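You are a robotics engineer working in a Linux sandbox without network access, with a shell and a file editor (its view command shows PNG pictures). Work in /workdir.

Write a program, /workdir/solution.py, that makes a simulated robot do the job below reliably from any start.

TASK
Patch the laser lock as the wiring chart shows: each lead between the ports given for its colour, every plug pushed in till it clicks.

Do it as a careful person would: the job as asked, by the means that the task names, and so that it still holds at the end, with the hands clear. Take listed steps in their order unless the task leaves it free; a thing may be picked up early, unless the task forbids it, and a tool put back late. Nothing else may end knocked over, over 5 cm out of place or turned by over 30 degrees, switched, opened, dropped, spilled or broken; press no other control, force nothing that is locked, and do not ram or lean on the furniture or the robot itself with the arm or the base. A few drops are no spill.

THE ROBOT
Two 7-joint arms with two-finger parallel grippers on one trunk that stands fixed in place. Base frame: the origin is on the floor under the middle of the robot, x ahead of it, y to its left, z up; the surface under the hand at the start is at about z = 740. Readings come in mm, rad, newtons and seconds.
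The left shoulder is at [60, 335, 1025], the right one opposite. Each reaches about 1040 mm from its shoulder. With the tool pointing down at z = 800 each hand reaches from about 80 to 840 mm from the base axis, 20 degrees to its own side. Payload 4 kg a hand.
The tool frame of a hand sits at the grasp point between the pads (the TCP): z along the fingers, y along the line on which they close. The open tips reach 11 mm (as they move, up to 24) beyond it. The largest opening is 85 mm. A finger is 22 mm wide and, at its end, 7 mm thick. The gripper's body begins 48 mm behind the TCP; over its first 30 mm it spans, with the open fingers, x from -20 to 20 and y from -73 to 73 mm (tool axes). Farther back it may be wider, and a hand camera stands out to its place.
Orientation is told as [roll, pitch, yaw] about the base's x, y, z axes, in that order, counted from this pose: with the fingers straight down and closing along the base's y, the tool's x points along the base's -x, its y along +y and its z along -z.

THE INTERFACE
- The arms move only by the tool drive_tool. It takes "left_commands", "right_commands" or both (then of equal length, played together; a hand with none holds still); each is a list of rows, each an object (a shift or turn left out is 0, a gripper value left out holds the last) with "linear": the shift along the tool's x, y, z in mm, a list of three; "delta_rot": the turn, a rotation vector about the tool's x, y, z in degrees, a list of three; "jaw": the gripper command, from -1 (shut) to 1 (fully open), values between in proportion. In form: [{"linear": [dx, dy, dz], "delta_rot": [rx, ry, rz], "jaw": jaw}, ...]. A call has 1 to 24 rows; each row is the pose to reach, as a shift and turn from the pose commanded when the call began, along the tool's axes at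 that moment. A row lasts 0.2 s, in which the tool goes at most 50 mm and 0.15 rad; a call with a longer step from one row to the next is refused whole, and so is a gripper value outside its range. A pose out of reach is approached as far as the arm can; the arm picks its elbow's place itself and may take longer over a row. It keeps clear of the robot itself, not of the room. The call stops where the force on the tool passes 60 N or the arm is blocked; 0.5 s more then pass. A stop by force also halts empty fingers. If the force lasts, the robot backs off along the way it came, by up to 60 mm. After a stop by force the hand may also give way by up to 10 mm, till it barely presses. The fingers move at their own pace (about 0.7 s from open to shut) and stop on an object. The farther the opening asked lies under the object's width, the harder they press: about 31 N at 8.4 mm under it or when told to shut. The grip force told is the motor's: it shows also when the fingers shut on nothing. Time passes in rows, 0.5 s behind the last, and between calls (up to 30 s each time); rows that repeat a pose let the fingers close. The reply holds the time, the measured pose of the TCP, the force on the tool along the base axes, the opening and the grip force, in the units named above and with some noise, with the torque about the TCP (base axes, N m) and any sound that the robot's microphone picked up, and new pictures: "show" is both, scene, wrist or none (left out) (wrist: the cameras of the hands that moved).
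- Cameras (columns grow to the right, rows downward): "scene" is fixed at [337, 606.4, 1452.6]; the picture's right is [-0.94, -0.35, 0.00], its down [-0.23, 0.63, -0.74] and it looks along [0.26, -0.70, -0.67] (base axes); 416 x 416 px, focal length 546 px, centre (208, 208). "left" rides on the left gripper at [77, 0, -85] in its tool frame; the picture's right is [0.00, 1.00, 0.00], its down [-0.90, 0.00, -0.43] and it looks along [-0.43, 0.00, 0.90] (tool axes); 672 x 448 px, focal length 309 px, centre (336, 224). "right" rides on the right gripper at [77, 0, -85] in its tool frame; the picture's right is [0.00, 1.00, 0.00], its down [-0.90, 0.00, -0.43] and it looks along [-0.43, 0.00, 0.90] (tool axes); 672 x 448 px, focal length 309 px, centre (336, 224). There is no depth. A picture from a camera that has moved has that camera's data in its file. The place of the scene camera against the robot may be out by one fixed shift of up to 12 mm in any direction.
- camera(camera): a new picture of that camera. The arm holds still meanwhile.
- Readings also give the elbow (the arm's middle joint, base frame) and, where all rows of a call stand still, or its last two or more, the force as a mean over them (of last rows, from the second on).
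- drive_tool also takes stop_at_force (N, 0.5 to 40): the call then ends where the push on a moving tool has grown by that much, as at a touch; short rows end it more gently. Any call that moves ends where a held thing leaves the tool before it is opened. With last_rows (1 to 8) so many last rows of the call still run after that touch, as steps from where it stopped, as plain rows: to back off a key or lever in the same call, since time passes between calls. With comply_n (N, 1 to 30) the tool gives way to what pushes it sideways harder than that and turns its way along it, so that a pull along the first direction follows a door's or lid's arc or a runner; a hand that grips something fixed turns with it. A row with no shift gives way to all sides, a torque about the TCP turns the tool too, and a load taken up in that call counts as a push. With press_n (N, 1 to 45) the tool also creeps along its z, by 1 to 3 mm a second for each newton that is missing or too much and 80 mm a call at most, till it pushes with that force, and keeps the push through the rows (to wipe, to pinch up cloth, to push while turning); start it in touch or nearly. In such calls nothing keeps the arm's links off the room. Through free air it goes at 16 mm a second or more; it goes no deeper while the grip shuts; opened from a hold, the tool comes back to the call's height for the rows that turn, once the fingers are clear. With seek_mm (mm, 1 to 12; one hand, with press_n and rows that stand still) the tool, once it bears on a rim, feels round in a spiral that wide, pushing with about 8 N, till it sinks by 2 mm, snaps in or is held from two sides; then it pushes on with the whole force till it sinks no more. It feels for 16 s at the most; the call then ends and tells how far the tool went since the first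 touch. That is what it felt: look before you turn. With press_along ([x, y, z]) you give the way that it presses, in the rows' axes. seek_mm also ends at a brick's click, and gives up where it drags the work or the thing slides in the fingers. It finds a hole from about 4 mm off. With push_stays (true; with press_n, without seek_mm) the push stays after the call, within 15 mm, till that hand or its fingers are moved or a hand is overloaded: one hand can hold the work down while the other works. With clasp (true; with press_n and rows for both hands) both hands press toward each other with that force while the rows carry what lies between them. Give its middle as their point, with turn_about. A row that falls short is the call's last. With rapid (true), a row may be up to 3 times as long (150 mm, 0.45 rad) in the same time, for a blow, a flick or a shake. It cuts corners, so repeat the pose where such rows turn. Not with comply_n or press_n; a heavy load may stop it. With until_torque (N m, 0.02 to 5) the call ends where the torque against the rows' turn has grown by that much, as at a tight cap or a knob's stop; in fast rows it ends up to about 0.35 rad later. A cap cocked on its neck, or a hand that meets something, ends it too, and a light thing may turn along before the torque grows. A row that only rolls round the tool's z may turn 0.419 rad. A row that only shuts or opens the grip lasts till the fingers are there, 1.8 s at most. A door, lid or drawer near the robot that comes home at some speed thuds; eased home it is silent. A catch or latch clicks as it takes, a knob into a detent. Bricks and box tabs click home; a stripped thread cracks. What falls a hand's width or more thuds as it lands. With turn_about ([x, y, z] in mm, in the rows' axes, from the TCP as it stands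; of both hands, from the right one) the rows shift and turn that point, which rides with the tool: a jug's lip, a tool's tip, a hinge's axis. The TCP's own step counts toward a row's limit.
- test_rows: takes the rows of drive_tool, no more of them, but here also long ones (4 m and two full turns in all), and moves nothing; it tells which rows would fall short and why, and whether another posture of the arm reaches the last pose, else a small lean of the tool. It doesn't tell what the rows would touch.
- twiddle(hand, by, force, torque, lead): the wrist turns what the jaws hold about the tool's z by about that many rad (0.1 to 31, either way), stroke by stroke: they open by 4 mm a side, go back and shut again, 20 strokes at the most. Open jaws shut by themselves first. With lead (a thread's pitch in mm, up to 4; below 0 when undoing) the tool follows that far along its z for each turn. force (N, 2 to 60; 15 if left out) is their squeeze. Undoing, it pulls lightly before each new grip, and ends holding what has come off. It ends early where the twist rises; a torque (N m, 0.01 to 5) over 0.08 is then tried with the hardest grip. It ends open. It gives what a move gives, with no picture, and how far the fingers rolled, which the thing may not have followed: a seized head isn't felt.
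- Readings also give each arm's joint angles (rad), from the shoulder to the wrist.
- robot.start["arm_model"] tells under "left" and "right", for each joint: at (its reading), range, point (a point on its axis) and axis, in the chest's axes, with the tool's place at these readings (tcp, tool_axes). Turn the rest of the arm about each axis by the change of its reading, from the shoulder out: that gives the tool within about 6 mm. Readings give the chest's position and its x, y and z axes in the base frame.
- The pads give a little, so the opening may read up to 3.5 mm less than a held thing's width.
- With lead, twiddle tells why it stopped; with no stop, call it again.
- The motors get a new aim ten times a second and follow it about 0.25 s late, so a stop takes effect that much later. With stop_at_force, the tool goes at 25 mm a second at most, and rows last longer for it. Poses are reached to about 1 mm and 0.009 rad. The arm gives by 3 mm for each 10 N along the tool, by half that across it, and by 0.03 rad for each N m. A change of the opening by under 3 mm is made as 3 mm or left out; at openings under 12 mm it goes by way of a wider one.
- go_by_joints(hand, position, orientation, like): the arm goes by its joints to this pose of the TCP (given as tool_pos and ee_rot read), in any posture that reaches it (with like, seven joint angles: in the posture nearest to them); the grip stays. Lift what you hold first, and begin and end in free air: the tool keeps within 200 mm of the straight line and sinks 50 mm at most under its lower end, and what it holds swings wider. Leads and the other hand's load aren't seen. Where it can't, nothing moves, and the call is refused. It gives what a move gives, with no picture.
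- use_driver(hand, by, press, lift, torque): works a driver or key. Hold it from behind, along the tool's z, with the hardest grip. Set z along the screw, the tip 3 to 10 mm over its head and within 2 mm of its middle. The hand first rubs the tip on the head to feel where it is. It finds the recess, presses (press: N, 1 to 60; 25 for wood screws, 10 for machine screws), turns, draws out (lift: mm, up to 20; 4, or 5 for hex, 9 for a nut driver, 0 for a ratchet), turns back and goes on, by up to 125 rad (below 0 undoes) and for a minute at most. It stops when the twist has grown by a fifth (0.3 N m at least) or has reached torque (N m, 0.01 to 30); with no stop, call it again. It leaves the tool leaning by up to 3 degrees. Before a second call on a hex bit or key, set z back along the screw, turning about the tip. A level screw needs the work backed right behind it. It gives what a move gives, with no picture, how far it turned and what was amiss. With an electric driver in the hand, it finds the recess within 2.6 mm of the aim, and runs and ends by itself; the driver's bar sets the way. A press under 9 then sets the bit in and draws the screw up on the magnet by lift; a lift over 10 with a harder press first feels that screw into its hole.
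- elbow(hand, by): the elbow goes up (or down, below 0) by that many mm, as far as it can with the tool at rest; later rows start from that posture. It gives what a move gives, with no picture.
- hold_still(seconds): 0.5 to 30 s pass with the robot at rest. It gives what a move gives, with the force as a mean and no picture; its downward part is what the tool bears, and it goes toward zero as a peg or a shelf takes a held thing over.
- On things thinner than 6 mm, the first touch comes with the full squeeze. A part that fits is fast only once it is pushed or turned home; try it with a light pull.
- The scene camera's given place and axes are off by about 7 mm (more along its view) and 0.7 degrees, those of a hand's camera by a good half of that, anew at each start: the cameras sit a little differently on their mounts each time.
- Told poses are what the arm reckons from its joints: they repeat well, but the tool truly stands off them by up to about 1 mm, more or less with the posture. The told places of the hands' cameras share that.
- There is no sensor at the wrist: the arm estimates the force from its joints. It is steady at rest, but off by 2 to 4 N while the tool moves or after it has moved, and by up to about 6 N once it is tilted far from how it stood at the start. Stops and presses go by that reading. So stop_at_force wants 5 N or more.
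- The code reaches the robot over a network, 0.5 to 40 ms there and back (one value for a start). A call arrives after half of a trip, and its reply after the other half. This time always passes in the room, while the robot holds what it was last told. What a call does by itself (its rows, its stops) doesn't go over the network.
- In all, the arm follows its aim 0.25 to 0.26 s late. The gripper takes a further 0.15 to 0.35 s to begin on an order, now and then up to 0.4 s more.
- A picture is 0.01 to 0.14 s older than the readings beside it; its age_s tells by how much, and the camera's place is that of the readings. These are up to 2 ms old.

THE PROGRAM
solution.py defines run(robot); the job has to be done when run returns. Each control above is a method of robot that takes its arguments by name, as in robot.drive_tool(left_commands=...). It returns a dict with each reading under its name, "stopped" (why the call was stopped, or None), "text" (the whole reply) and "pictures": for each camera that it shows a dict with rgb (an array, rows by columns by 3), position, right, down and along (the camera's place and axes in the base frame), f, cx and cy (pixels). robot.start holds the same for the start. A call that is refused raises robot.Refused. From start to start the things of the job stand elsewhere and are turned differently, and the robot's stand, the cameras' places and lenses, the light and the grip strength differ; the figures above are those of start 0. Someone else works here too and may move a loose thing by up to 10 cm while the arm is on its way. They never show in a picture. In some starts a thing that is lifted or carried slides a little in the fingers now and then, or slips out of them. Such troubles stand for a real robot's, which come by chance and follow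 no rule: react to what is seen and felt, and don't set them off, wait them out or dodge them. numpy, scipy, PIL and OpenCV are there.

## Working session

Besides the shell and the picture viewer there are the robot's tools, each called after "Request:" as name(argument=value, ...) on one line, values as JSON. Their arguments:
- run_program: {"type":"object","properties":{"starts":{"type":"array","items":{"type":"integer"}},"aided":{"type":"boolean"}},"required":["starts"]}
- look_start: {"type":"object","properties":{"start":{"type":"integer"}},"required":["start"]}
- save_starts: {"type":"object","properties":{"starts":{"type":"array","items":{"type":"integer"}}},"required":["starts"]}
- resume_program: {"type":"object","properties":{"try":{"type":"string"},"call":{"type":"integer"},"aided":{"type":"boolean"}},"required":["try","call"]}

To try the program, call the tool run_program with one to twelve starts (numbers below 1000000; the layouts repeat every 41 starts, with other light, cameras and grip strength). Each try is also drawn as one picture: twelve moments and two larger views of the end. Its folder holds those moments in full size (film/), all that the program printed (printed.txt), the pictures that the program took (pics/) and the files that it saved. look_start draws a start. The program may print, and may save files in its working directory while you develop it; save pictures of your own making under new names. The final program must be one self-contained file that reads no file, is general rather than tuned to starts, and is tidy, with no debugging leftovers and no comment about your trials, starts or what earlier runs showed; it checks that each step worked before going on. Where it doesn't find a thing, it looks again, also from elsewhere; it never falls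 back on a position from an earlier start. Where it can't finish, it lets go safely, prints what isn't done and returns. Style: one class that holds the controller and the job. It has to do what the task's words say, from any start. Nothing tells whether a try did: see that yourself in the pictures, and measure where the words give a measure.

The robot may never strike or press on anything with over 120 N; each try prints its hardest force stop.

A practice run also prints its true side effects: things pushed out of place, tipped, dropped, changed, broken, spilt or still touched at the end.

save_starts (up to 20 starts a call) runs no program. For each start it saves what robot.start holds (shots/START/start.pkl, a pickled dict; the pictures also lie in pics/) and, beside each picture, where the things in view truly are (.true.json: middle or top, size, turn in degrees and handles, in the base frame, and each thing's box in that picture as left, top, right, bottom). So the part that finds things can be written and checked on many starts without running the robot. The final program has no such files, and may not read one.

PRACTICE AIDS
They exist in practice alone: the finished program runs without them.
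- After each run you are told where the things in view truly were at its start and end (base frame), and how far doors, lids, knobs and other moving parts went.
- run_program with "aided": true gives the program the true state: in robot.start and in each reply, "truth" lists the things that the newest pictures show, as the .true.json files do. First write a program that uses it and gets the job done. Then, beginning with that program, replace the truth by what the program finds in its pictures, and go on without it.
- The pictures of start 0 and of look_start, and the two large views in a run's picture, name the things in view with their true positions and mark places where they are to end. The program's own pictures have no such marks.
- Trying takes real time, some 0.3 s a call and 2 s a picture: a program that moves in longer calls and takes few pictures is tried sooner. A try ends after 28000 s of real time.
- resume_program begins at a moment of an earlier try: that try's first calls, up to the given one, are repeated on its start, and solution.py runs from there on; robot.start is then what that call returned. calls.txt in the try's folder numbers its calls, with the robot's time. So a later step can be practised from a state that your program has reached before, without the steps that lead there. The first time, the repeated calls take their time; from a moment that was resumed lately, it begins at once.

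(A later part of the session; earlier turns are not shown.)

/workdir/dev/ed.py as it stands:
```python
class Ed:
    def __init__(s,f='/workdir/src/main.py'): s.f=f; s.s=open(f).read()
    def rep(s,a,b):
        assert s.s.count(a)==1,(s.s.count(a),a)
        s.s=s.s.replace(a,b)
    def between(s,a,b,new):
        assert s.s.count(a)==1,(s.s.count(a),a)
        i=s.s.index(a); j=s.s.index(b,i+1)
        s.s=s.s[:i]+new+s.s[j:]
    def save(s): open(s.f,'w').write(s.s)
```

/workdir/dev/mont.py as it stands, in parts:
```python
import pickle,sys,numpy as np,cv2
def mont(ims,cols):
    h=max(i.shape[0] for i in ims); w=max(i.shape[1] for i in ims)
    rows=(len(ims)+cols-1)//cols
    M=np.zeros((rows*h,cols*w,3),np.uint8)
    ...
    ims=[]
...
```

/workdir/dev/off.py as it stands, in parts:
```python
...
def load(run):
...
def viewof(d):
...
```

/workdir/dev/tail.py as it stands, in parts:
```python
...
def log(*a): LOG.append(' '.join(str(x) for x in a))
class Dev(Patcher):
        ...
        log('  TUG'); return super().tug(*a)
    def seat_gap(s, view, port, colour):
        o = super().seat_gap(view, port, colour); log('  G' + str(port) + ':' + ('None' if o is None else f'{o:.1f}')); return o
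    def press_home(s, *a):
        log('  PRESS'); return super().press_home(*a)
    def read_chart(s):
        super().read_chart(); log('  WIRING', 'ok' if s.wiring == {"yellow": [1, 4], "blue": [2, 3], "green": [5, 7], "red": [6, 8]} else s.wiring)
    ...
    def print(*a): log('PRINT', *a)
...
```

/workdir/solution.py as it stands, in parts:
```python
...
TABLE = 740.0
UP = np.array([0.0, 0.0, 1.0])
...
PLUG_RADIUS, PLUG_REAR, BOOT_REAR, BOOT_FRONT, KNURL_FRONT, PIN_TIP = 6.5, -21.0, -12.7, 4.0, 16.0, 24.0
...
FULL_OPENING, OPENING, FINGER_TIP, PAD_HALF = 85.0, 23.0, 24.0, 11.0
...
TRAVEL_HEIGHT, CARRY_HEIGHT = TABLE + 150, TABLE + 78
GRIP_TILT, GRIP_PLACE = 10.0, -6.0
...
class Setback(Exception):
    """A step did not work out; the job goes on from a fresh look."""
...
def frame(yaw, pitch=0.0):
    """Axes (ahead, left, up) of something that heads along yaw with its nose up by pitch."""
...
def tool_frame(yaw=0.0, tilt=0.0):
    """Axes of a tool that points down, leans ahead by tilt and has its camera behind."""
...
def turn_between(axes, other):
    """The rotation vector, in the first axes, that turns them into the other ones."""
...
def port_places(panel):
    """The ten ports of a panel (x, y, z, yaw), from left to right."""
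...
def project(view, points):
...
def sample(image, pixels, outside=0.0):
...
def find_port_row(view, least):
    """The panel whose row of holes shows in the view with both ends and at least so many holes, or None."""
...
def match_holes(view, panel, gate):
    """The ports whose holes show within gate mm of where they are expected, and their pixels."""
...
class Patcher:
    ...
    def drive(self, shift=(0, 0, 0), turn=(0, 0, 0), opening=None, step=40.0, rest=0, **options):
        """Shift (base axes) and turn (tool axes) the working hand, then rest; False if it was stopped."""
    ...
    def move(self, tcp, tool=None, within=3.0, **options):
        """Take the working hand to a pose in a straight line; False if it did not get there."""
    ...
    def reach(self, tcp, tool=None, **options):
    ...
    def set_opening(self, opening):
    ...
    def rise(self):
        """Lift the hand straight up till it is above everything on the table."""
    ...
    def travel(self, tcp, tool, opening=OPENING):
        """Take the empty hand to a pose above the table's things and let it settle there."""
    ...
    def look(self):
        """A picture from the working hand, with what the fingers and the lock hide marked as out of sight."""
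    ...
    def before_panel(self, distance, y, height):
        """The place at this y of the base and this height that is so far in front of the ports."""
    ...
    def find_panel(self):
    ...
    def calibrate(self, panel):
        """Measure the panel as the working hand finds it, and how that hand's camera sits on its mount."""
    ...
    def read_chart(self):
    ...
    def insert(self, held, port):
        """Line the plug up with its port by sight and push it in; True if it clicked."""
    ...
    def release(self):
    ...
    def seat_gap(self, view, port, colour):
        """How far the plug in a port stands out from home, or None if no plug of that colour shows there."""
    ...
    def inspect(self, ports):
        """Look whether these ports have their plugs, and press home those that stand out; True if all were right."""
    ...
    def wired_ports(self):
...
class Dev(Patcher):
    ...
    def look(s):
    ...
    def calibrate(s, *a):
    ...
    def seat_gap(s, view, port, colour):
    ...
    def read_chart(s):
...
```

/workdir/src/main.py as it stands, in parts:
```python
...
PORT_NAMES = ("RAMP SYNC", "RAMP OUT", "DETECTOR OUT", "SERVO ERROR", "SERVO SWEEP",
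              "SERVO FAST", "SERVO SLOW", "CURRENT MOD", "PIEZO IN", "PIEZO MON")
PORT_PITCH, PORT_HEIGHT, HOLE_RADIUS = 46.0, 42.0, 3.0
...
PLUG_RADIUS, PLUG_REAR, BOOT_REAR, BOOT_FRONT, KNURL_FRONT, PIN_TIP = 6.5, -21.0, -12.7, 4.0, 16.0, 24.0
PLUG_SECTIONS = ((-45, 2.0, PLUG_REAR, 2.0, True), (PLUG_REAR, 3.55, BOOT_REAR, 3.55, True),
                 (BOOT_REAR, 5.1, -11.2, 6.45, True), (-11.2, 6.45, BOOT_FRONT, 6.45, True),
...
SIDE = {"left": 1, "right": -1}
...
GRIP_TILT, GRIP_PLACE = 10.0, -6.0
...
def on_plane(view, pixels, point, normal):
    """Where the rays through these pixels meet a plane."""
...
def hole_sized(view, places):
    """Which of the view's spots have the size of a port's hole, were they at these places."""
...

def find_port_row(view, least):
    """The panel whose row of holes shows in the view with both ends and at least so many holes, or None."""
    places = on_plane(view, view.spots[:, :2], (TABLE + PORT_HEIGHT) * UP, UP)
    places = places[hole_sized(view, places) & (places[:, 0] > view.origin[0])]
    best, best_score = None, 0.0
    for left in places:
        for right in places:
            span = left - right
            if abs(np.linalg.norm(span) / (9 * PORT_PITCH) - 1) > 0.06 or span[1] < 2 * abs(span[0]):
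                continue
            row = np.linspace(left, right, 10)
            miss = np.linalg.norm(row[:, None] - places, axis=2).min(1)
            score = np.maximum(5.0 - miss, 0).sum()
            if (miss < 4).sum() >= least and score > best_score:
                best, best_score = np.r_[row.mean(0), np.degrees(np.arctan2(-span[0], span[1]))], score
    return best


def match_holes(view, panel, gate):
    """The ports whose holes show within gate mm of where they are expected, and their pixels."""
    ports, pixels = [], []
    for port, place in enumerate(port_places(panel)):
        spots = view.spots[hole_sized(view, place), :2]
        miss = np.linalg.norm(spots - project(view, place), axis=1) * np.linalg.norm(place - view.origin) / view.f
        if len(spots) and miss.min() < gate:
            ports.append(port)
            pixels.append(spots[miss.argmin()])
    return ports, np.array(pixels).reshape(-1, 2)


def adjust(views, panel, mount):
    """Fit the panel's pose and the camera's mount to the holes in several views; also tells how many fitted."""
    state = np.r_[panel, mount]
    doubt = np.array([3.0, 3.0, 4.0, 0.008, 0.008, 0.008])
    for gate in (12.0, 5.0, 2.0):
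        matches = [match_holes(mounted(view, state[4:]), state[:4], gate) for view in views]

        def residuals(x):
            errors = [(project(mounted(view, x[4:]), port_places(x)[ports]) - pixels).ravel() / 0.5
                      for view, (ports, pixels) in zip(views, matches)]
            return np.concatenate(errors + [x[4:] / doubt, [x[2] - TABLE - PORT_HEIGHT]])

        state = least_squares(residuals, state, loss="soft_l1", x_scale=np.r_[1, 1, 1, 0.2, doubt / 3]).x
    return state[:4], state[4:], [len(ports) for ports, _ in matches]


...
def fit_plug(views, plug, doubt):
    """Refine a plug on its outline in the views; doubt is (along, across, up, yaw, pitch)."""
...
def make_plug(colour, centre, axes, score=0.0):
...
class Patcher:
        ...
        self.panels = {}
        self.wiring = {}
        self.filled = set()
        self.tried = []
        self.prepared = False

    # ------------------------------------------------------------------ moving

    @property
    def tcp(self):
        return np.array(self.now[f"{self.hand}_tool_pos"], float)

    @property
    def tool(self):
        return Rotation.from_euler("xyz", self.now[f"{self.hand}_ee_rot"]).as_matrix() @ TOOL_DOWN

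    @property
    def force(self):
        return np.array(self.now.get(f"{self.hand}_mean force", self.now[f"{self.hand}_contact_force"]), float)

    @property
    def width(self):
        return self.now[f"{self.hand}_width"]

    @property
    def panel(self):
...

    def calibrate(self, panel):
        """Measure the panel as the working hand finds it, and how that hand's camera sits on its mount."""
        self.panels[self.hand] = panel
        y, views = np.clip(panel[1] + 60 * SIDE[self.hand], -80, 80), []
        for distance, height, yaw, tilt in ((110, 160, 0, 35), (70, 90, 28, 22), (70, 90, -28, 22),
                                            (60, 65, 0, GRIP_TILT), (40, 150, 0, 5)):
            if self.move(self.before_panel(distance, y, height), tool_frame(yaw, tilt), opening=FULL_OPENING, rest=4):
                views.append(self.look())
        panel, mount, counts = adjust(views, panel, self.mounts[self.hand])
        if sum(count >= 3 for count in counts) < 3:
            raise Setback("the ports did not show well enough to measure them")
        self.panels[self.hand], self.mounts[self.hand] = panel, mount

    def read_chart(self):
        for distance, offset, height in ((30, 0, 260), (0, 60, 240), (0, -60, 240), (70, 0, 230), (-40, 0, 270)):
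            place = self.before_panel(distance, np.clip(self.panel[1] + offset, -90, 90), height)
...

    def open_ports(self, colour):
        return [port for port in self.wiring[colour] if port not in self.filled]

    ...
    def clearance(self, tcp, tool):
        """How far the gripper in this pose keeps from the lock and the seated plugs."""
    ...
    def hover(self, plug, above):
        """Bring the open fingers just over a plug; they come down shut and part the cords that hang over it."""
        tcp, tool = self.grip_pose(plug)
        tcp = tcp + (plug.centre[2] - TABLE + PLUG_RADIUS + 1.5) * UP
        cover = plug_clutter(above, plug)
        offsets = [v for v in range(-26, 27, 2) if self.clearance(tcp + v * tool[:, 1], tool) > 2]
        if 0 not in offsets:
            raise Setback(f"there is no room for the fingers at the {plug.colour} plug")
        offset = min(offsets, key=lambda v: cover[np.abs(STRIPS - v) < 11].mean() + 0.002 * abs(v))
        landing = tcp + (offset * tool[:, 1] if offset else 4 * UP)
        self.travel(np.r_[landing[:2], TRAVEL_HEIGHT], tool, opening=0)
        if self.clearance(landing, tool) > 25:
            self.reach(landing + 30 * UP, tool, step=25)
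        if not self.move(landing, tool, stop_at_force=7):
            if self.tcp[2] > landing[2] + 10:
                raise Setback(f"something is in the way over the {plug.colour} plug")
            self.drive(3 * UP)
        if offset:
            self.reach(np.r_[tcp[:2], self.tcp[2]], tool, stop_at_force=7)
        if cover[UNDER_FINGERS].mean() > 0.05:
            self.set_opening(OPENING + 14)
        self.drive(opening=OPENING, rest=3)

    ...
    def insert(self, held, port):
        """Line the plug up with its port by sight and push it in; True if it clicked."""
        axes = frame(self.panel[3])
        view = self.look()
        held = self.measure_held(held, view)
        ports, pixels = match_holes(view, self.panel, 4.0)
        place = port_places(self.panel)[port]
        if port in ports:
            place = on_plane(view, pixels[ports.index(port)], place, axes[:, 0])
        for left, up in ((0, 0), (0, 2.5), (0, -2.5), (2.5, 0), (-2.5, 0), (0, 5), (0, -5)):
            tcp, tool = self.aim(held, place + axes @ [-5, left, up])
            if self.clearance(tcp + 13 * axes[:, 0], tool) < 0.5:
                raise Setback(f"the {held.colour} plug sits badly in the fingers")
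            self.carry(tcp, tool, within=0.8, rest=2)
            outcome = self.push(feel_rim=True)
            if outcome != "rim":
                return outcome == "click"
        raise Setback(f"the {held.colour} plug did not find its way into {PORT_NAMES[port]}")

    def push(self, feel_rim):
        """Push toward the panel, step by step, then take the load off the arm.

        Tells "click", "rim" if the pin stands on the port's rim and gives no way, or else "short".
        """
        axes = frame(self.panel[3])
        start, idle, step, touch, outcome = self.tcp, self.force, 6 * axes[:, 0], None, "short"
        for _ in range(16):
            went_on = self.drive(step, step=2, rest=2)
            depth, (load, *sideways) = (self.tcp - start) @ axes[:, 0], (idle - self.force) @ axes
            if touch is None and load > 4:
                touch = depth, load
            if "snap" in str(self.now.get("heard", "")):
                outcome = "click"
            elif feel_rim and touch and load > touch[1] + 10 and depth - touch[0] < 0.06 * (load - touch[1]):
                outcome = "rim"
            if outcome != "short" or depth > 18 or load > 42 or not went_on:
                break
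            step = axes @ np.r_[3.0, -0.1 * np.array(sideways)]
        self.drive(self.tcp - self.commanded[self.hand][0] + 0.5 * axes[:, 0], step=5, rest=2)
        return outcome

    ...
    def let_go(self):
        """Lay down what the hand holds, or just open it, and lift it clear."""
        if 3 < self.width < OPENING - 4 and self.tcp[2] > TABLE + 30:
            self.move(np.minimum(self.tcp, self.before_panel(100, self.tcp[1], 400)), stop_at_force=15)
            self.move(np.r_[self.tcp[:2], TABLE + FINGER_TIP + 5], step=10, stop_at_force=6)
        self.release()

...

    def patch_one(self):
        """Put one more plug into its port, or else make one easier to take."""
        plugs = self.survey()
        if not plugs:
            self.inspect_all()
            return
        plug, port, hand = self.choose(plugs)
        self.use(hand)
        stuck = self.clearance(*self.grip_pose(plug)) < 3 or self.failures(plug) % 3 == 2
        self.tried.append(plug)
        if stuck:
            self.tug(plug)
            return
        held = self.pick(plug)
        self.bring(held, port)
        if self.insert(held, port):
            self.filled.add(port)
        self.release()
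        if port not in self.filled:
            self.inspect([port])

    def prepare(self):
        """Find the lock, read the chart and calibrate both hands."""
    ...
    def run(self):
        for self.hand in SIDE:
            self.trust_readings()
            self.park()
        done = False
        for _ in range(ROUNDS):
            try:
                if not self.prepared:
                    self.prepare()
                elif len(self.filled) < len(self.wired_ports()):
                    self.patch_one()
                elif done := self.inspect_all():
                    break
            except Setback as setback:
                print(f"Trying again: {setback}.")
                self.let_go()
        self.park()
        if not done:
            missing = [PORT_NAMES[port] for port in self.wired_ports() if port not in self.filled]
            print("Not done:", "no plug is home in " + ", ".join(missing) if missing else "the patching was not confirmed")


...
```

```bash
cd /workdir; python3 - <<'E'
import sys; sys.path.insert(0,'dev')
from ed import Ed
e=Ed()
e.rep('''        self.carry(self.tcp + 25 * UP, self.tool, rest=2)
''','''        if nose_covered(above, plug):
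            self.carry(self.tcp + 2 * UP - 30 * plug.axes[:, 0] * [1, 1, 0], self.tool)
        self.carry(self.tcp + 25 * UP, self.tool, rest=2)
''')
e.rep('''def trace_cord(''','''def nose_covered(view, plug):
    """Whether a cord of another colour lies across the plug's front, so that lifting the plug would scoop it up."""
    nose = np.array([(t, v, 0) for t in np.arange(BOOT_FRONT, PIN_TIP + 3) for v in (-4, 0, 4)])
    return sample(view.foreign[plug.colour], project(view, plug.centre + nose @ plug.axes.T)).mean() > 0.08


def trace_cord(''')
e.rep('''        if plug.score < 0.5:
            raise Setback(f"the {plug.colour} plug is not where it was seen")''','''        if plug.score < 0.5 or (plug.score < 0.85 and len(trace_cord(view, plug)) < 3):
            raise Setback(f"the {plug.colour} plug is not where it was seen")''')
e.between('    def find_panel(','    def calibrate(','''    def find_panel(self):
        """The panel as a single picture shows it, or None if its ports show from nowhere."""
        self.rise()
        for x, y, height in ((400, 0, 240), (420, -90, 220), (420, 90, 220), (470, 0, 200), (370, 0, 280)):
            if self.move(np.array([x, y, TABLE + height]), tool_frame(0, 35), opening=FULL_OPENING, rest=3):
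                panel = find_port_row(self.look(), max(2, 8 - len(self.filled)))
                if panel is not None:
                    return panel
        return None

    def confirm_panel(self, view):
        """Make sure that the lock still stands where it was measured."""
        if len(match_holes(view, self.panel, 4.0)[0]) < 2:
            panel = self.find_panel()
            if panel is not None and np.linalg.norm((panel - self.panel)[:2]) > 10:
                self.prepared = False
                raise Setback("the lock has been moved")

''')
e.rep('''            view = self.look()
            for colour in filter(''','''            view = self.look()
            if (distance, offset) == LOOKOUTS[0]:
                self.confirm_panel(view)
            for colour in filter(''')
e.rep('''in ((60, 0), (40, 200), (40, -200), (170, 0), (-30, 330), (-30, -330), (160, 250), (160, -250)):''','in LOOKOUTS:')
e.rep('''ROUNDS = 26
''','''
# Where loose plugs are looked for from, as (distance before the ports, offset to the left).
LOOKOUTS = ((60, 0), (170, 0), (40, 200), (40, -200), (-30, 330), (-30, -330), (160, 250), (160, -250))
ROUNDS = 26
''')
e.rep('''        self.panels[self.hand] = panel = self.find_panel()
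        self.read_chart()
''','''        panel = self.find_panel()
        if panel is None:
            raise Setback("the lock's ports were not found")
        self.panels[self.hand] = panel
        if not self.wiring:
            self.read_chart()
''')
e.between('    def push(','    def release(','''    def push(self, feel_rim):
        """Push toward the panel, step by step, then take the load off the arm.

        Tells "click", "rim" if the pin stands on the port's rim, "firm" if the plug bore the whole force, or "short".
        """
        axes = frame(self.panel[3])
        start, idle, step, touch, outcome = self.tcp, self.force, 6 * axes[:, 0], None, "short"
        for _ in range(18):
            went_on = self.drive(step, step=2, rest=2)
            depth, (load, *sideways) = (self.tcp - start) @ axes[:, 0], (idle - self.force) @ axes
            if touch is None and load > 4:
                touch = depth, load
            if "snap" in str(self.now.get("heard", "")):
                outcome = "click"
            elif feel_rim and touch and load > touch[1] + 10 and depth - touch[0] < 0.06 * (load - touch[1]):
                outcome = "rim"
            elif load > HARDEST_PUSH:
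                outcome = "firm"
            if outcome != "short" or depth > 18 or not went_on:
                break
            step = axes @ np.r_[3.0, -0.1 * np.array(sideways)]
        self.drive(self.tcp - self.commanded[self.hand][0] + 0.5 * axes[:, 0], step=5, rest=2)
        return outcome

    def press_home(self, port, gap):
        """Push a plug that stands out of its port by this gap, with the pads behind its boot; True if it is home."""
        axes = frame(self.panel[3])
        tool = tool_frame(self.panel[3])
        flush = port_places(self.panel)[port] + (BOOT_REAR - KNURL_FRONT - PAD_HALF) * axes[:, 0] + 15 * UP
        tcp = flush - (gap + 3) * axes[:, 0]
        self.travel(np.r_[tcp[:2], TRAVEL_HEIGHT], tool)
        self.reach(tcp, tool, rest=1, stop_at_force=7)
        self.set_opening(0)
        outcome = self.push(feel_rim=False) if self.width > 2 else "short"
        home = outcome == "click" or (outcome == "firm" and (flush - self.tcp) @ axes[:, 0] < 2.5)
        self.release()
        return home

''')
e.rep('''GRIP_TILT, GRIP_PLACE = 10.0, -6.0
''','''GRIP_TILT, GRIP_PLACE, HARDEST_PUSH = 10.0, -6.0, 45.0
''')
e.between('    def inspect(','    def wired_ports(','''    def inspect(self, ports):
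        """Look whether these ports have their plugs and press home those that stand out; True if all are home."""
        middle = port_places(self.panel)[ports, 1].mean()
        self.travel(self.before_panel(25, middle, 150), tool_frame(), opening=FULL_OPENING)
        view = self.look()
        holes = match_holes(view, self.panel, 3.0)[0]
        for port in ports:
            gap = self.seat_gap(view, port, next(colour for colour, pair in self.wiring.items() if port in pair))
            if gap is None:
                if port in holes:
                    self.filled.discard(port)
            elif gap > 3.2 or port not in self.filled:
                self.filled.discard(port)
                if self.press_home(port, gap):
                    self.filled.add(port)
        return self.filled.issuperset(ports)

''')
e.save()
E
cat > dev/stress.py <<'E'

# ===== stress: deliberate drops and short pushes =====
class Dev(Dev):
    drops = 0; shorts = 0; armed = False
    def bring(s, held, port):
        if not hasattr(s, 'rng'): s.rng = np.random.default_rng(int(abs(s.panel[0] * 1000)))
        s.armed = s.drops < DROPS and s.rng.random() < 0.55; s.k = 0
        try: super().bring(held, port)
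        finally: s.armed = False
    def carry(s, tcp, tool, **o):
        if s.armed:
            s.k += 1
            if s.k >= 2 and (o.get('rest') or s.rng.random() < 0.7):
                s.armed = False; s.drops += 1; f = s.rng.uniform(0.2, 1)
                t = s.tool @ Rotation.from_rotvec(f * turn_between(s.tool, tool), degrees=True).as_matrix()
                super().carry(s.tcp + f * (tcp - s.tcp), t)
                s.set_opening(OPENING); raise Setback('DEVDROP')
        super().carry(tcp, tool, **o)
    def push(s, feel_rim):
        global HARDEST_PUSH
        if feel_rim and s.shorts < SHORTS: s.shorts += 1; HARDEST_PUSH = 6.0
        try: return super().push(feel_rim=feel_rim)
        finally: HARDEST_PUSH = 45.0
DROPS, SHORTS = 5, 2
E
cat dev/build.sh; bash dev/build.sh dev/stress.py; tail -5 solution.py; python3 -c "import solution"
```

```text
cd /workdir; cat src/main.py dev/tail.py $1 > solution.py; python3 -m py_compile solution.py && python3 -m pyflakes src/main.py 2>/dev/null
        global HARDEST_PUSH
        if feel_rim and s.shorts < SHORTS: s.shorts += 1; HARDEST_PUSH = 6.0
        try: return super().push(feel_rim=feel_rim)
        finally: HARDEST_PUSH = 45.0
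DROPS, SHORTS = 5, 2
```

Request:
run_program(starts=[3,6,14], aided=true)

```text
start 3: the program ran to its end; ended at 718 s after 508 calls; force stops 0; side effects: none; picture: runs/013_start3/film.png
truly, at the start (base frame, mm): yellow patch lead middle [295.0, -6.0, 743.0]; yellow plug middle [367.0, 83.0, 746.0], turned -56.0 degrees; yellow plug middle [404.0, 28.0, 746.0], turned -56.0 degrees; blue patch lead middle [303.0, 177.0, 743.0]; blue plug middle [402.0, 235.0, 746.0], turned -76.0 degrees; blue plug middle [418.0, 171.0, 746.0], turned -76.0 degrees; green patch lead middle [248.0, -186.0, 743.0]; green plug middle [359.0, -177.0, 746.0], turned -101.0 degrees; green plug middle [352.0, -234.0, 746.0], turned -99.0 degrees; red patch lead middle [292.0, -111.0, 744.0]; red plug middle [394.0, -57.0, 746.0], turned -77.0 degrees; red plug middle [406.0, -120.0, 746.0], turned -80.0 degrees; coil spacer middle [530.0, -387.0, 779.0], turned -90.0 degrees; wiring chart middle [767.0, -139.0, 898.0], turned -90.0 degrees; coil spacer middle [530.0, -435.0, 779.0], turned -90.0 degrees; lock chassis middle [567.0, 30.0, 790.0], turned -90.0 degrees
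truly, at the end (base frame, mm): yellow patch lead middle [416.0, 135.0, 793.0]; yellow plug middle [485.0, 192.0, 782.0], turned -89.0 degrees; yellow plug middle [485.0, 54.0, 782.0], turned -91.0 degrees; blue patch lead middle [384.0, 119.0, 764.0]; blue plug middle [485.0, 100.0, 782.0], turned -91.0 degrees; blue plug middle [485.0, 146.0, 783.0], turned -92.0 degrees; green patch lead middle [376.0, -49.0, 755.0]; green plug middle [478.0, 4.0, 773.0], turned -82.0 degrees; green plug middle [484.0, -84.0, 782.0], turned -90.0 degrees; red patch lead middle [377.0, -84.0, 761.0]; red plug middle [484.0, -38.0, 781.0], turned -91.0 degrees; red plug middle [484.0, -130.0, 782.0], turned -90.0 degrees; heat shield middle [490.0, 435.0, 797.0], turned -90.0 degrees; coil spacer middle [530.0, -387.0, 779.0], turned -90.0 degrees; coil spacer middle [530.0, -435.0, 779.0], turned -90.0 degrees; coil spacer middle [530.0, -483.0, 779.0], turned -90.0 degrees
7 filled; t 718.4 ; notes 18

start 6: the program ran to its end; ended at 853 s after 577 calls; force stops 1, the hardest at 72 N; side effects: none; picture: runs/013_start6/film.png
truly, at the start (base frame, mm): yellow patch lead middle [329.0, 235.0, 744.0]; yellow plug middle [453.0, 199.0, 746.0], turned -119.0 degrees; yellow plug middle [386.0, 152.0, 746.0], turned -118.0 degrees; blue patch lead middle [312.0, 272.0, 744.0]; blue plug middle [411.0, 328.0, 746.0], turned -77.0 degrees; blue plug middle [426.0, 265.0, 747.0], turned -80.0 degrees; green patch lead middle [297.0, -48.0, 743.0]; green plug middle [411.0, -62.0, 746.0], turned -114.0 degrees; green plug middle [384.0, -123.0, 746.0], turned -114.0 degrees; red patch lead middle [331.0, 88.0, 743.0]; red plug middle [446.0, 95.0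, 746.0], turned -103.0 degrees; red plug middle [431.0, 31.0, 746.0], turned -103.0 degrees; lock chassis middle [628.0, 95.0, 790.0], turned -90.0 degrees; coil spacer middle [580.0, -287.0, 779.0], turned -90.0 degrees; trap coil middle [450.0, -329.0, 749.0], turned -86.0 degrees; coil spacer middle [580.0, -335.0, 779.0], turned -90.0 degrees
truly, at the end (base frame, mm): yellow patch lead middle [463.0, 203.0, 760.0]; yellow plug middle [571.0, 261.0, 782.0], turned -93.0 degrees; yellow plug middle [562.0, 124.0, 782.0], turned -94.0 degrees; blue patch lead middle [459.0, 193.0, 760.0]; blue plug middle [566.0, 215.0, 781.0], turned -93.0 degrees; blue plug middle [565.0, 169.0, 781.0], turned -93.0 degrees; green patch lead middle [462.0, 49.0, 762.0]; green plug middle [552.0, -14.0, 781.0], turned -95.0 degrees; green plug middle [559.0, 77.0, 782.0], turned -94.0 degrees; red patch lead middle [446.0, -5.0, 763.0]; red plug middle [556.0, 31.0, 782.0], turned -93.0 degrees; red plug middle [550.0, -60.0, 782.0], turned -95.0 degrees; heat shield middle [540.0, 535.0, 797.0], turned -90.0 degrees; coil spacer middle [580.0, -383.0, 779.0], turned -90.0 degrees; coil spacer middle [580.0, -335.0, 779.0], turned -90.0 degrees; steel nozzle middle [415.0, 510.0, 762.0], turned -90.0 degrees
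7 filled; t 852.8 ; notes 15

start 14: the program ran to its end; ended at 550 s after 376 calls; force stops 0; side effects: none; picture: runs/013_start14/film.png
truly, at the start (base frame, mm): yellow patch lead middle [439.0, 91.0, 743.0]; yellow plug middle [552.0, 70.0, 746.0], turned -117.0 degrees; yellow plug middle [522.0, 12.0, 746.0], turned -117.0 degrees; blue patch lead middle [357.0, 211.0, 743.0]; blue plug middle [471.0, 194.0, 746.0], turned -115.0 degrees; blue plug middle [443.0, 135.0, 746.0], turned -115.0 degrees; green patch lead middle [347.0, -134.0, 743.0]; green plug middle [461.0, -139.0, 746.0], turned -109.0 degrees; green plug middle [440.0, -201.0, 746.0], turned -109.0 degrees; red patch lead middle [435.0, -117.0, 744.0]; red plug middle [539.0, -68.0, 746.0], turned -84.0 degrees; red plug middle [546.0, -134.0, 746.0], turned -84.0 degrees; trap coil middle [500.0, -429.0, 749.0], turned -86.0 degrees; coil spacer middle [630.0, -387.0, 779.0], turned -90.0 degrees; steel nozzle middle [465.0, 410.0, 762.0], turned -90.0 degrees; heat shield middle [590.0, 435.0, 797.0], turned -90.0 degrees
truly, at the end (base frame, mm): yellow patch lead middle [497.0, 67.0, 761.0]; yellow plug middle [601.0, 1.0, 782.0], turned -90.0 degrees; blue patch lead middle [496.0, 80.0, 763.0]; blue plug middle [602.0, 93.0, 782.0], turned -90.0 degrees; blue plug middle [602.0, 47.0, 782.0], turned -90.0 degrees; green patch lead middle [497.0, -107.0, 764.0]; green plug middle [602.0, -46.0, 783.0], turned -88.0 degrees; green plug middle [602.0, -137.0, 782.0], turned -89.0 degrees; red patch lead middle [498.0, -128.0, 760.0]; red plug middle [602.0, -91.0, 781.0], turned -90.0 degrees; red plug middle [602.0, -183.0, 781.0], turned -91.0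 degrees; steel nozzle middle [465.0, 410.0, 762.0], turned -90.0 degrees; heat shield middle [590.0, 435.0, 797.0], turned -90.0 degrees; trap coil middle [500.0, -429.0, 749.0], turned -86.0 degrees; gasket peg middle [445.0, 490.0, 751.0], turned -90.0 degrees; coil spacer middle [630.0, -387.0, 779.0], turned -90.0 degrees
8 filled; t 550.4 ; notes 5
```

```bash
cd /workdir; python3 dev/sum.py 013 | cut -c1-330
```

```text
== 013_start14
 WIRING ok
 #29 r[545, -132] y7 s1.00 c0.00 ->8r H(-7,23,-10) !#45 DEVDROP.
 #49 r[564, -182] y-3 s1.00 c0.00 ->8r H(-5,22,-10) H(-6,23,-9) F9 adv3 FIRM G8:5.4 PRESS F10 adv3 ok
 #84 r[538, -69] y11 s1.00 c0.00 ->6r H(-6,22,-11) H(-7,23,-10) F10 adv3 FIRM G6:5.8 PRESS F19 adv6 ok
 #121 g[461, -139] y-18 s1.00 c0.03 ->7r H(-6,21,-14) THUD#135 !#135 DEVDROP.
 #139 g[539, -143] y-28 s1.00 c0.00 ->7r H(-4,20,-12) THUD#153 !#153 DEVDROP.
 #157 y[521, 12] y-27 s1.00 c0.00 ->4r H(-5,21,-11) THUD#171 !#171 DEVDROP.
 #175 g[547, -148] y-32 s1.00 c0.00 ->5r H(-5,21,-12) !#190 DEVDROP.
 #194 g[447, -209] y-55 s0.99 c0.00 ->7r H(-5,22,-12) H(-6,22,-10) F12 adv8 ok
 #220 y[535, 7] y-19 s1.00 c0.00 ->4r H(-4,21,-11) H(-5,21,-11) F12 adv7 ok
 #246 y[553, 72] y-15 s1.00 c0.00 ->1l H(-5,20,-12) H(-6,20,-10) F9 adv7 ok
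 #272 b[470, 198] y-25 s1.00 c0.00 ->2l H(-5,21,-11) H(-7,22,-9) F24 adv9 ok
 #301 b[439, 124] y-51 s0.80 c0.00 ->3l H(-6,22,-9) H(-8,23,-7) F14 adv9 ok
 #331 g[569, -57] y20 s1.00 c0.00 ->5l TUG STOP#336
 #343 g[526, -30] y32 s1.00 c0.00 ->5l H(-5,22,-13) H(-5,22,-9) F22 adv10 ok G1:1.3 G2:0.2 G3:-0.1 G4:1.2 G5:-0.5 G6:0.2 G7:0.5 G8:0.4
== 013_start3
 WIRING ok
 #29 r[404, -122] y10 s1.00 c0.00 ->8r H(-6,22,-10) STOP#42 !#42 the plug could not be carried on.
 #46 r[391, -58] y13 s1.00 c0.00 ->6r H(-6,22,-10) H(-6,22,-6) F11 adv3 FIRM G6:4.6 PRESS F23 adv6 ok
 #84 b[399, 235] y14 s1.00 c0.00 ->2l H(-6,22,-9) !#99 DEVDROP.
 #103 b[415, 198] y-5 s1.00 c0.00 ->2l H(-7,22,-10) !#117 DEVDROP.
 #121 y[402, 26] y34 s1.00 c0.00 ->4l H(-5,21,-11) !#136 DEVDROP.
 #140 y[450, 67] y33 s1.00 c0.00 ->4l H(-5,21,-9) !#154 DEVDROP.
 #158 g[358, -177] y-10 s1.00 c0.00 ->5r H(-5,21,-10) THUD#173 !#173 DEVDROP.
 #177 g[403, -96] y-1 s1.00 c0.18 ->5r STOP#186 H(-5,25,-12) H(-5,26,-10) F10 adv2 FIRM G5:None
 #204 g[356, -228] y-65 s1.00 c0.00 ->7r H(-5,21,-12) H(-5,21,-12) F18 adv8 ok
 #231 r[409, -124] y-24 s1.00 c0.00 ->8r H(-5,22,-10) H(-6,23,-9) F23 adv10 ok
 #260 y[456, 64] y33 s1.00 c0.00 ->4l H(-5,20,-11) H(-6,21,-11) F14 adv8 ok
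 #287 y[364, 84] y26 s1.00 c0.00 ->1l H(-5,21,-11) H(-7,22,-10) F13 adv8 ok
 #313 b[421, 149] y-22 s0.80 c0.07 ->3l H(-6,21,-13) H(-7,22,-12) F21 adv10 ok
 #344 b[420, 170] y57 s1.00 c0.00 ->2l H(-6,22,-9) H(-7,23,-9) F24 adv9 ok !#374 the lock has been moved. !#388 the ports did not show well enough to measure them. !#401 the ports did not show well enough to measure them. !#414 the ports did not show well enough to measure them. !#427 the ports did not show well enough to measur
== 013_start6
 WIRING ok
 #29 b[424, 263] y10 s1.00 c0.00 ->3l H(-6,21,-13) H(-6,22,-11) F9 adv4 FIRM G3:4.9 PRESS F10 adv4 ok
 #63 y[450, 198] y-28 s1.00 c0.00 ->1l H(-5,20,-13) !#78 DEVDROP.
 #82 b[416, 334] y64 s1.00 c0.00 ->2l H(-5,22,-10) THUD#96 !#96 DEVDROP.
 #100 y[503, 254] y-25 s0.99 c0.00 ->1l H(-5,19,-17) H(-5,20,-15) F9 adv2 FIRM G1:8.2 PRESS F25 adv18 SHORT
 #143 g[408, -62] y-24 s1.00 c0.00 ->7r H(-6,22,-11) H(-6,22,-11) F15 adv12 ok
 #175 g[383, -126] y-61 s1.00 c0.00 ->5r H(-5,22,-12) THUD#190 !#190 DEVDROP.
 #196 y[389, 153] y-65 s1.00 c0.06 ->4r H(-6,22,-11) !#211 DEVDROP.
 #217 b[466, 274] y48 s0.89 c0.11 ->2l H(-6,22,-10) !#235 DEVDROP.
 #241 b[489, 244] y27 s1.00 c0.00 ->2l H(-6,22,-10) H(-6,22,-10) F9 adv13 SHORT G2:-5.2 PRESS F40 adv18 SHORT !#290 the lock has been moved.
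 #318 y[547, 281] y-4 s1.00 c0.00 ->1l H(-5,19,-16) H(-6,19,-15) F19 adv8 ok
 #345 y[456, 138] y-50 s1.00 c0.14 ->4l H(-4,20,-6) H(-4,20,-2) F20 adv9 ok
 #374 r[428, 30] y-14 s1.00 c0.21 ->8l H(-5,24,-13) H(-5,25,-10) F27 adv9 ok
 #405 r[448, 90] y33 s1.00 c0.00 ->6l H(-6,22,-12) H(-8,22,-9) F20 adv9 ok
 #434 g[508, 66] y52 s1.00 c0.00 ->5l TUG STOP#439
 #448 g[498, 58] y36 s1.00 c0.00 ->5l H(-5,19,-18) H(-7,20,-17) F15 adv9 ok !#476 the lock has been moved. !#490 the ports did not show well enough to measure them. !#503 the ports did not show well enough to measure them. !#516 the ports did not show well enough to measure them. STOP#524 STOP#530 !#533 the ports did not show we
```

```bash
cd /workdir; f() { sed -n "/#$2 /,/#$3 /p" runs/$1/log.txt | sed 's/ q\[[^]]*\]//; s/the commanded.*//; s/head pan.*//; s/ drive / /' | cut -c1-170; }; f 013_start6 116 141; f 013_start6 522 531; cd dev; python3 - <<'E'
from off import *
last=None
for d in load('013_start6'):
    c=[(t['centre'],t['yaw']) for t in d['truth'] if 'chassis' in t['name']]
    if c and c!=last: print(d['call'],d['tag'],c); last=c
E
```

```text
      #116 l t175.4 p[519.9, 256.0, 799.2] r[  0.  -15.1   0. ] F[-1.3  2.9  1.4] w12.7 
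  PUSH
      #117 l t176.9 p[525.2, 256.1, 799.4] r[  0.  -15.    0.1] F[-4.5  3.9  2. ] w12.7 
      #118 l t178.3 p[527.0, 256.3, 799.6] r[  0.1 -14.8   0. ] F[-8.7  4.   3.4] w12.7 
      #119 l t179.4 p[526.9, 256.2, 799.5] r[  0.  -15.    0.1] F[-4.2  3.9  1.7] w12.7 
  PUSHED firm
      #120 l t180.9 p[527.5, 256.1, 799.3] r[  0.  -15.    0.1] F[-1.9  3.7  1. ] w22.8 
      #121 l t182.2 p[527.3, 256.2, 890.0] r[  0. -15.   0.] F[-0.9  3.   0.8] w22.8 
      #122 l t184.1 p[534.5, 255.0, 890.3] r[-0.2  0.   0.1] F[-1.8  1.8  0.6] w85.2 
      #123 LOOK inspect
  G1:8.2
  PRESS
      #124 l t185.3 p[508.8, 254.9, 889.3] r[ 0.1 -0.1  0.1] F[-2.2  1.6  0.9] w23.3 
      #125 l t189.8 p[508.2, 254.6, 797.1] r[ 0.1 -0.1  0.1] F[-0.9  0.5  2.3] w23.3 
      #126 l t191.3 p[508.1, 255.0, 797.0] r[ 0.2 -0.1  0.2] F[-1.   1.1  2.4] w7.2 
  PUSH
      #127 l t192.8 p[509.0, 254.9, 795.6] r[0.2 0.8 0.2] F[-10.9   3.1   1.8] w7.2 
      #128 l t194.1 p[509.8, 255.2, 794.4] r[0.2 1.1 0.1] F[-13.1   2.3   1.8] w7.2 
      #129 l t195.5 p[510.3, 254.7, 793.4] r[ 0.2  1.5 -0.1] F[-18.3   2.2   1.7] w7.2 
      #130 l t196.8 p[510.8, 254.3, 792.4] r[ 0.1  1.8 -0.2] F[-21.9   1.1   1.8] w7.2 
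      #131 l t198.1 p[511.8, 254.6, 791.1] r[ 0.1  2.1 -0.3] F[-24.4   0.6   1.5] w7.2 
      #132 l t199.4 p[515.7, 254.3, 790.2] r[ 0.2  2.1 -0.2] F[-23.3   1.5   1.4] w6.7 
      #133 l t200.8 p[518.7, 254.9, 789.8] r[ 0.2  2.2 -0.1] F[-24.    2.    1.8] w6.7 
      #134 l t202.1 p[521.0, 255.1, 789.4] r[ 0.3  2.2 -0.1] F[-24.3   2.1   0.9] w6.7 
      #135 l t203.4 p[523.9, 256.1, 789.5] r[0.3 2.2 0. ] F[-24.3   2.2   1.5] w6.7 
      #136 l t204.8 p[527.4, 256.6, 789.6] r[0.4 2.2 0.1] F[-25.2   3.4   1.1] w6.7 
      #137 l t206.5 p[526.5, 256.8, 788.9] r[0.1 0.3 0.2] F[-2.8  2.3  1.4] w6.7 
  PUSHED short
      #138 l t208.0 p[528.0, 256.9, 789.5] r[0.1 0.3 0.2] F[-1.9  1.6  1.1] w22.8 
      #139 l t209.5 p[527.9, 257.0, 890.1] r[0.  0.1 0.1] F[-1.7  2.   1.8] w22.8 
      #140 l t211.7 p[499.2, 93.7, 1009.5] r[0.1 0.1 0.1] F[-1.6  1.8  0.2] w22.8 
      #141 LOOK survey
      #522 LOOK calibrate
      #523 r t779.7 p[787.3, 16.9, 850.8] r[ -2.3 -22.1  26.4] F[-29.7 -20.3  27. ] w82.3 
      #524 r t780.7 p[782.9, 24.5, 850.3] r[ -2.1 -21.5  27.1] F[-36.1 -23.3  43.2] w83.3 
      #525 r t782.5 p[784.9, 43.9, 841.5] r[  1.1 -21.4 -10.2] F[-24.4   8.2  13.7] w83.5 
      #526 r t783.2 p[784.4, 45.0, 841.1] r[  1.3 -21.7 -12.7] F[-25.6  11.2  15.9] w83.5 
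      #527 r t783.9 p[782.0, 45.2, 839.0] r[  1.3 -21.9 -14.3] F[-25.8  13.8  15.6] w83.5 
      #528 r t784.7 p[782.6, 44.5, 838.8] r[  1.7 -21.  -13.1] F[-29.4  14.3  17. ] w83.5 
      #529 r t785.5 p[781.9, 44.0, 837.1] r[  1.7 -20.6 -12.1] F[-31.2  13.7  17.6] w83.5 
      #530 r t786.7 p[781.7, 44.9, 837.0] r[  2.3 -19.6 -10.5] F[-10.1  -3.9   3.9] w83.5 
      #531 r t787.5 p[780.8, 45.2, 838.0] r[  2.4 -19.4 -10.4] F[-9.2 -2.2  4.2] w84.0 
4 find_panel [([628.0, 95.0, 790.0], -90.0)]
141 survey [([635.0, 96.0, 790.0], -92.0)]
289 survey [([642.0, 95.0, 790.0], -94.0)]
```

```bash
cd /workdir; python3 - <<'E'
import sys; sys.path.insert(0,'dev')
from ed import Ed
e=Ed()
e.between('def find_port_row(','def match_holes(','')
e.rep('''def adjust(''','''def ports_shown(view, panel, plugged):
    """How many ports show as they should: open, or with a plug of the colour that plugged gives for them."""
    holes = match_holes(view, panel, 4.0)[0]
    boots = project(view, port_places(panel) - (KNURL_FRONT - GRIP_PLACE) * frame(panel[3])[:, 0])
    return sum(sample(view.masks[plugged[port]], boots)[port] > 0.5 if port in plugged else port in holes
               for port in range(len(PORT_NAMES)))


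def find_port_row(view, height, plugged):
    """The panel whose ports show in the view at this height, both end holes among them, or None."""
    places = on_plane(view, view.spots[:, :2], height * UP, UP)
    places = places[hole_sized(view, places) & (places[:, 0] > view.origin[0])]
    best, best_score = None, 7.0
    for left in places:
        for right in places:
            span = left - right
            stretch = abs(np.linalg.norm(span) / (9 * PORT_PITCH) - 1)
            if stretch < 0.06 and span[1] > 2 * abs(span[0]):
                panel = np.r_[(left + right) / 2, np.degrees(np.arctan2(-span[0], span[1]))]
                ends = np.linspace(left, right, len(PORT_NAMES))
                miss = np.linalg.norm(ends[:, None] - places, axis=2).min(1)
                score = sum(miss < 4) + plugs_shown(view, panel, plugged) - 0.01 * np.minimum(miss, 4).sum()
                if score > best_score:
                    best, best_score = panel, score
    return best


def adjust(''')
e.between('def ports_shown(','def find_port_row(','''def plugs_shown(view, panel, plugged):
    """How many of the plugged ports (a port's plug's colour for each) show a boot of their colour."""
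    boots = project(view, port_places(panel) - (KNURL_FRONT - GRIP_PLACE) * frame(panel[3])[:, 0])
    return sum(sample(view.masks[colour], boots)[port] > 0.5 for port, colour in plugged.items())


''')
e.between('    def find_panel(','    def calibrate(','''    def find_panel(self):
        """The panel as a single picture shows it, or None if its ports show from nowhere."""
        height = self.panel[2] if self.prepared else TABLE + PORT_HEIGHT
        self.rise()
        for x, y, z in ((400, 0, 240), (420, -90, 220), (420, 90, 220), (470, 0, 200), (370, 0, 280)):
            if self.move(np.array([x, y, TABLE + z]), tool_frame(0, 35), opening=FULL_OPENING, rest=3):
                panel = find_port_row(self.look(), height, self.plugged)
                if panel is not None:
                    return panel
        return None

    def ports_shown(self, view):
        """How many ports show, open or plugged, where they are expected."""
        return len(match_holes(view, self.panel, 4.0)[0]) + plugs_shown(view, self.panel, self.plugged)

    def follow_panel(self):
        """Find the lock again, since it can slide or be moved; True if it has."""
        panel = self.find_panel()
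        if panel is None or np.linalg.norm(port_places(panel) - port_places(self.panel), axis=1).max() < 3:
            return False
        shift = panel - self.panel
        self.panels = {hand: old + shift for hand, old in self.panels.items()}
        return True

''')
e.rep('''            if (distance, offset) == LOOKOUTS[0]:
                self.confirm_panel(view)
''','''            if (distance, offset) == LOOKOUTS[0] and self.ports_shown(view) < 7 and self.follow_panel():
                raise Setback("the lock has moved")
''')
e.between('    def calibrate(','    def read_chart(','''    def calibrate(self, panel):
        """Measure the panel as the working hand finds it, and how that hand's camera sits on its mount."""
        self.panels[self.hand] = panel
        y, views = np.clip(panel[1] + 60 * SIDE[self.hand], -80, 80), []
        for distance, height, yaw, tilt in ((110, 160, 0, 35), (70, 90, 28, 22), (70, 90, -28, 22),
                                            (60, 65, 0, GRIP_TILT), (40, 150, 0, 5)):
            if self.move(self.before_panel(distance, y, height), tool_frame(yaw, tilt), opening=FULL_OPENING, rest=4,
                         **({"stop_at_force": 15} if views else {})):
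                views.append(self.look())
        panel, mount, counts = adjust(views, panel, np.zeros(6))
        if sum(count >= 3 for count in counts) < 4:
            raise Setback("the ports did not show well enough to measure them")
        self.panels[self.hand], self.mounts[self.hand] = panel, mount

''')
e.rep('''    def open_ports(self, colour):''','''    @property
    def wired(self):
        """The colour that the chart gives for each port."""
        return {port: colour for colour, pair in self.wiring.items() for port in pair}

    @property
    def plugged(self):
        return {port: self.wired[port] for port in self.filled}

    def open_ports(self, colour):''')
e.rep('''        if self.clearance(landing, tool) > 25:
            self.reach(landing + 30 * UP, tool, step=25)
''','')
e.rep('''            place = on_plane(view, pixels[ports.index(port)], place, axes[:, 0])
''','''            # The hole lies on its line of sight, as near as can be to where it was expected.
            place = on_plane(view, pixels[ports.index(port)], place, UP - 0.3 * axes[:, 0])
        elif self.ports_shown(view) < 2:
            raise Setback(f"{PORT_NAMES[port]} does not show where it was")
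''')
e.between('    def press_home(','    def release(','''    def pinch_behind(self, port, gap, height):
        """Shut the fingers behind the boot of a plug that stands out of its port by this gap; True if they hold."""
        tcp = port_places(self.panel)[port] + frame(self.panel[3]) @ [BEHIND_BOOT - gap - 3, 0, height]
        self.travel(np.r_[tcp[:2], TRAVEL_HEIGHT], tool_frame(self.panel[3]))
        self.reach(tcp, rest=1, stop_at_force=7)
        self.set_opening(0)
        return self.width > 1.5

    def press_home(self, port, gap):
        """Push a plug that is part way in from behind its boot; True if it is home, else it is laid on the table."""
        home = self.pinch_behind(port, gap, 15) and self.push(feel_rim=False) == "click"
        if home:
            self.release()
        else:
            self.let_go()
            self.follow_panel()
        return home

''')
e.rep('''PLUG_SECTIONS = (''','''PLUG_SECTIONS = (''')
e.rep('''GRIP_TILT, GRIP_PLACE, HARDEST_PUSH = 10.0, -6.0, 45.0
''','''GRIP_TILT, GRIP_PLACE, HARDEST_PUSH = 10.0, -6.0, 45.0
BEHIND_BOOT = BOOT_REAR - KNURL_FRONT - PAD_HALF
''')
e.rep('''        Tells "click", "rim" if the pin stands on the port's rim, "firm" if the plug bore the whole force, or "short".
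''','''        Tells "click", "rim" if the pin stands on the port's rim and gives no way, or else "short".
''')
e.rep('''            elif load > HARDEST_PUSH:
                outcome = "firm"
            if outcome != "short" or depth > 18 or not went_on:''','''            if outcome != "short" or depth > 17 or load > HARDEST_PUSH or not went_on:''')
e.rep('if 3 < self.width < OPENING - 4 and','if 1.5 < self.width < OPENING - 4 and')
e.between('    def seat_gap(','    def patch_one(','''    def seat_gap(self, view, port):
        """How far the plug in a port stands out from home, or None if no plug of its colour shows there."""
        axes = frame(self.panel[3])
        home = port_places(self.panel)[port] - KNURL_FRONT * axes[:, 0]
        plug = fit_plug([view], make_plug(self.wired[port], home - 3 * axes[:, 0], axes), (8, 2, 0.1, 5, 2))
        gap, aside, _ = (home - plug.centre) @ axes
        return gap if plug.score > 0.35 and abs(aside) < 8 and gap < 20 else None

    def inspect(self, ports):
        """Look whether these ports have their plugs, and see to those that stand out; True if all are home."""
        middle = port_places(self.panel)[ports, 1].mean()
        self.travel(self.before_panel(25, middle, 150), tool_frame(), opening=FULL_OPENING)
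        view = self.look()
        holes = match_holes(view, self.panel, 3.0)[0]
        if self.ports_shown(view) < 3 and self.follow_panel():
            raise Setback("the lock has moved")
        for port in ports:
            gap = self.seat_gap(view, port)
            if gap is None and port not in holes or port in self.filled and gap is not None and gap < 4:
                continue
            self.filled.discard(port)
            if port in holes:
                continue
            if gap > 7:
                self.pinch_behind(port, min(gap, 8), 0)
                self.let_go()
            elif gap < 2 or self.press_home(port, gap):
                self.filled.add(port)
            return False
        return self.filled.issuperset(ports)

    def inspect_all(self):
        ports = sorted(self.wired)
        return all([self.inspect(ports[:4]), self.inspect(ports[4:])])

''')
e.rep('''        if port not in self.filled:
            self.inspect([port])
''','''        if port not in self.filled:
            self.follow_panel()
            self.inspect([port])
''')
e.rep('len(self.wired_ports())','len(self.wired)')
e.rep('for port in self.wired_ports() if','for port in sorted(self.wired) if')
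e.save()
e=Ed('dev/tail.py')
e.rep('''    def seat_gap(s, view, port, colour):
        o = super().seat_gap(view, port, colour)''','''    def follow_panel(s):
        old = s.panel.copy(); o = super().follow_panel(); log('  FOLLOW', o, s.panel - old); return o
    def pinch_behind(s, *a):
        o = super().pinch_behind(*a); log(f'  PINCH{s.width:.0f}'); return o
    def seat_gap(s, view, port):
        o = super().seat_gap(view, port)''')
e.save()
E
cat > dev/t10.py <<'E'
import sys
from off import *
W={"yellow": [1, 4], "blue": [2, 3], "green": [5, 7], "red": [6, 8]}
for a in sys.argv[1:]:
  for r in sorted(glob.glob(f'/workdir/runs/{a}*')):
    D=load(r.split('/')[-1]); cal={}
    for d in D:
        if d['tag']=='survey' or d['tag']=='sight_plug': cal.setdefault(d['hand'],d)
    out=[]
    for d in D:
        if d['tag']=='find_panel':
            c=cal.get(d['hand'])
            if c is None: continue
            first=d['panel'] is None
            v,P=viewof(dict(d,mount=c['mount'],panel=c['panel'])); P.wiring=W
            p=find_port_row(v,c['panel'][2],P.plugged); out.append('F'+str(None if p is None else p-c['panel']))
            if len(out)>22: break
        elif d['tag'] in('survey','insert','inspect') and len(out)<22:
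            v,P=viewof(d); P.wiring=W
            if d['tag']=='survey' and abs(P.tcp-P.before_panel(60,P.panel[1],270)).max()>5: continue
            out.append(d['tag'][:3:2]+str(P.ports_shown(v)))
    print(r[-11:],*out)
E
cd dev; python3 t10.py 012 013_start6
```

```text
/012_start0 F[0.2 0.2 0.  0. ] sr7 is4 sr2 is6 sr5 is8 sr4 is7 sr5 sr4 is7 sr7 is5 sr8 is3 sr7 is6 is8 is8
012_start12 F[-0.3 -0.1  0.  -0. ] sr1 is2 sr10 is4 sr8 is5 sr10 is6 sr10 is3 sr8 is4 sr9 is6 sr8 is7 is9 is9
/012_start2 F[-0.5 -0.7  0.   0.1] sr9 is3 sr10 is5 sr10 is3 sr9 is5 sr9 is6 sr10 is7 sr9 is6 sr10 is6 is7 is8
012_start30 F[-0.1  0.1  0.   0. ] sr4 is3 sr5 sr5 is5 sr3 is5 sr7 is5 sr7 is7 sr6 is5 sr6 is4 sr7 sr8 is7 is8 is8
/012_start7 F[-0.1 -0.2  0.   0. ] sr7 is5 sr7 is6 sr4 is3 sr8 is5 sr9 is7 sr7 is5 sr6 is4 sr7 sr9 is6 is9 is8
/012_start8 F[-1.2  0.   0.  -0. ] sr3 is3 sr9 is5 sr9 is6 sr8 is4 sr9 is4 sr9 is6 sr8 is6 sr9 sr9 is7 is8 is8
/013_start6 F[ 0.1 -0.   0.  -0. ] sr10 is5 is8 sr9 sr9 sr10 is3 is5 sr1 F[ 6.8  2.9  0.  -1.9] is2 sr2 F[ 7.   2.8  0.  -1.9] sr3 F[ 7.2  2.7  0.  -1.9] sr3 F[ 7.1  3.   0.  -1.8] sr2 F[ 7.5  2.8  0.  -1.9] is1 is1 F[14.4  4.2  0.  -3.7]
```

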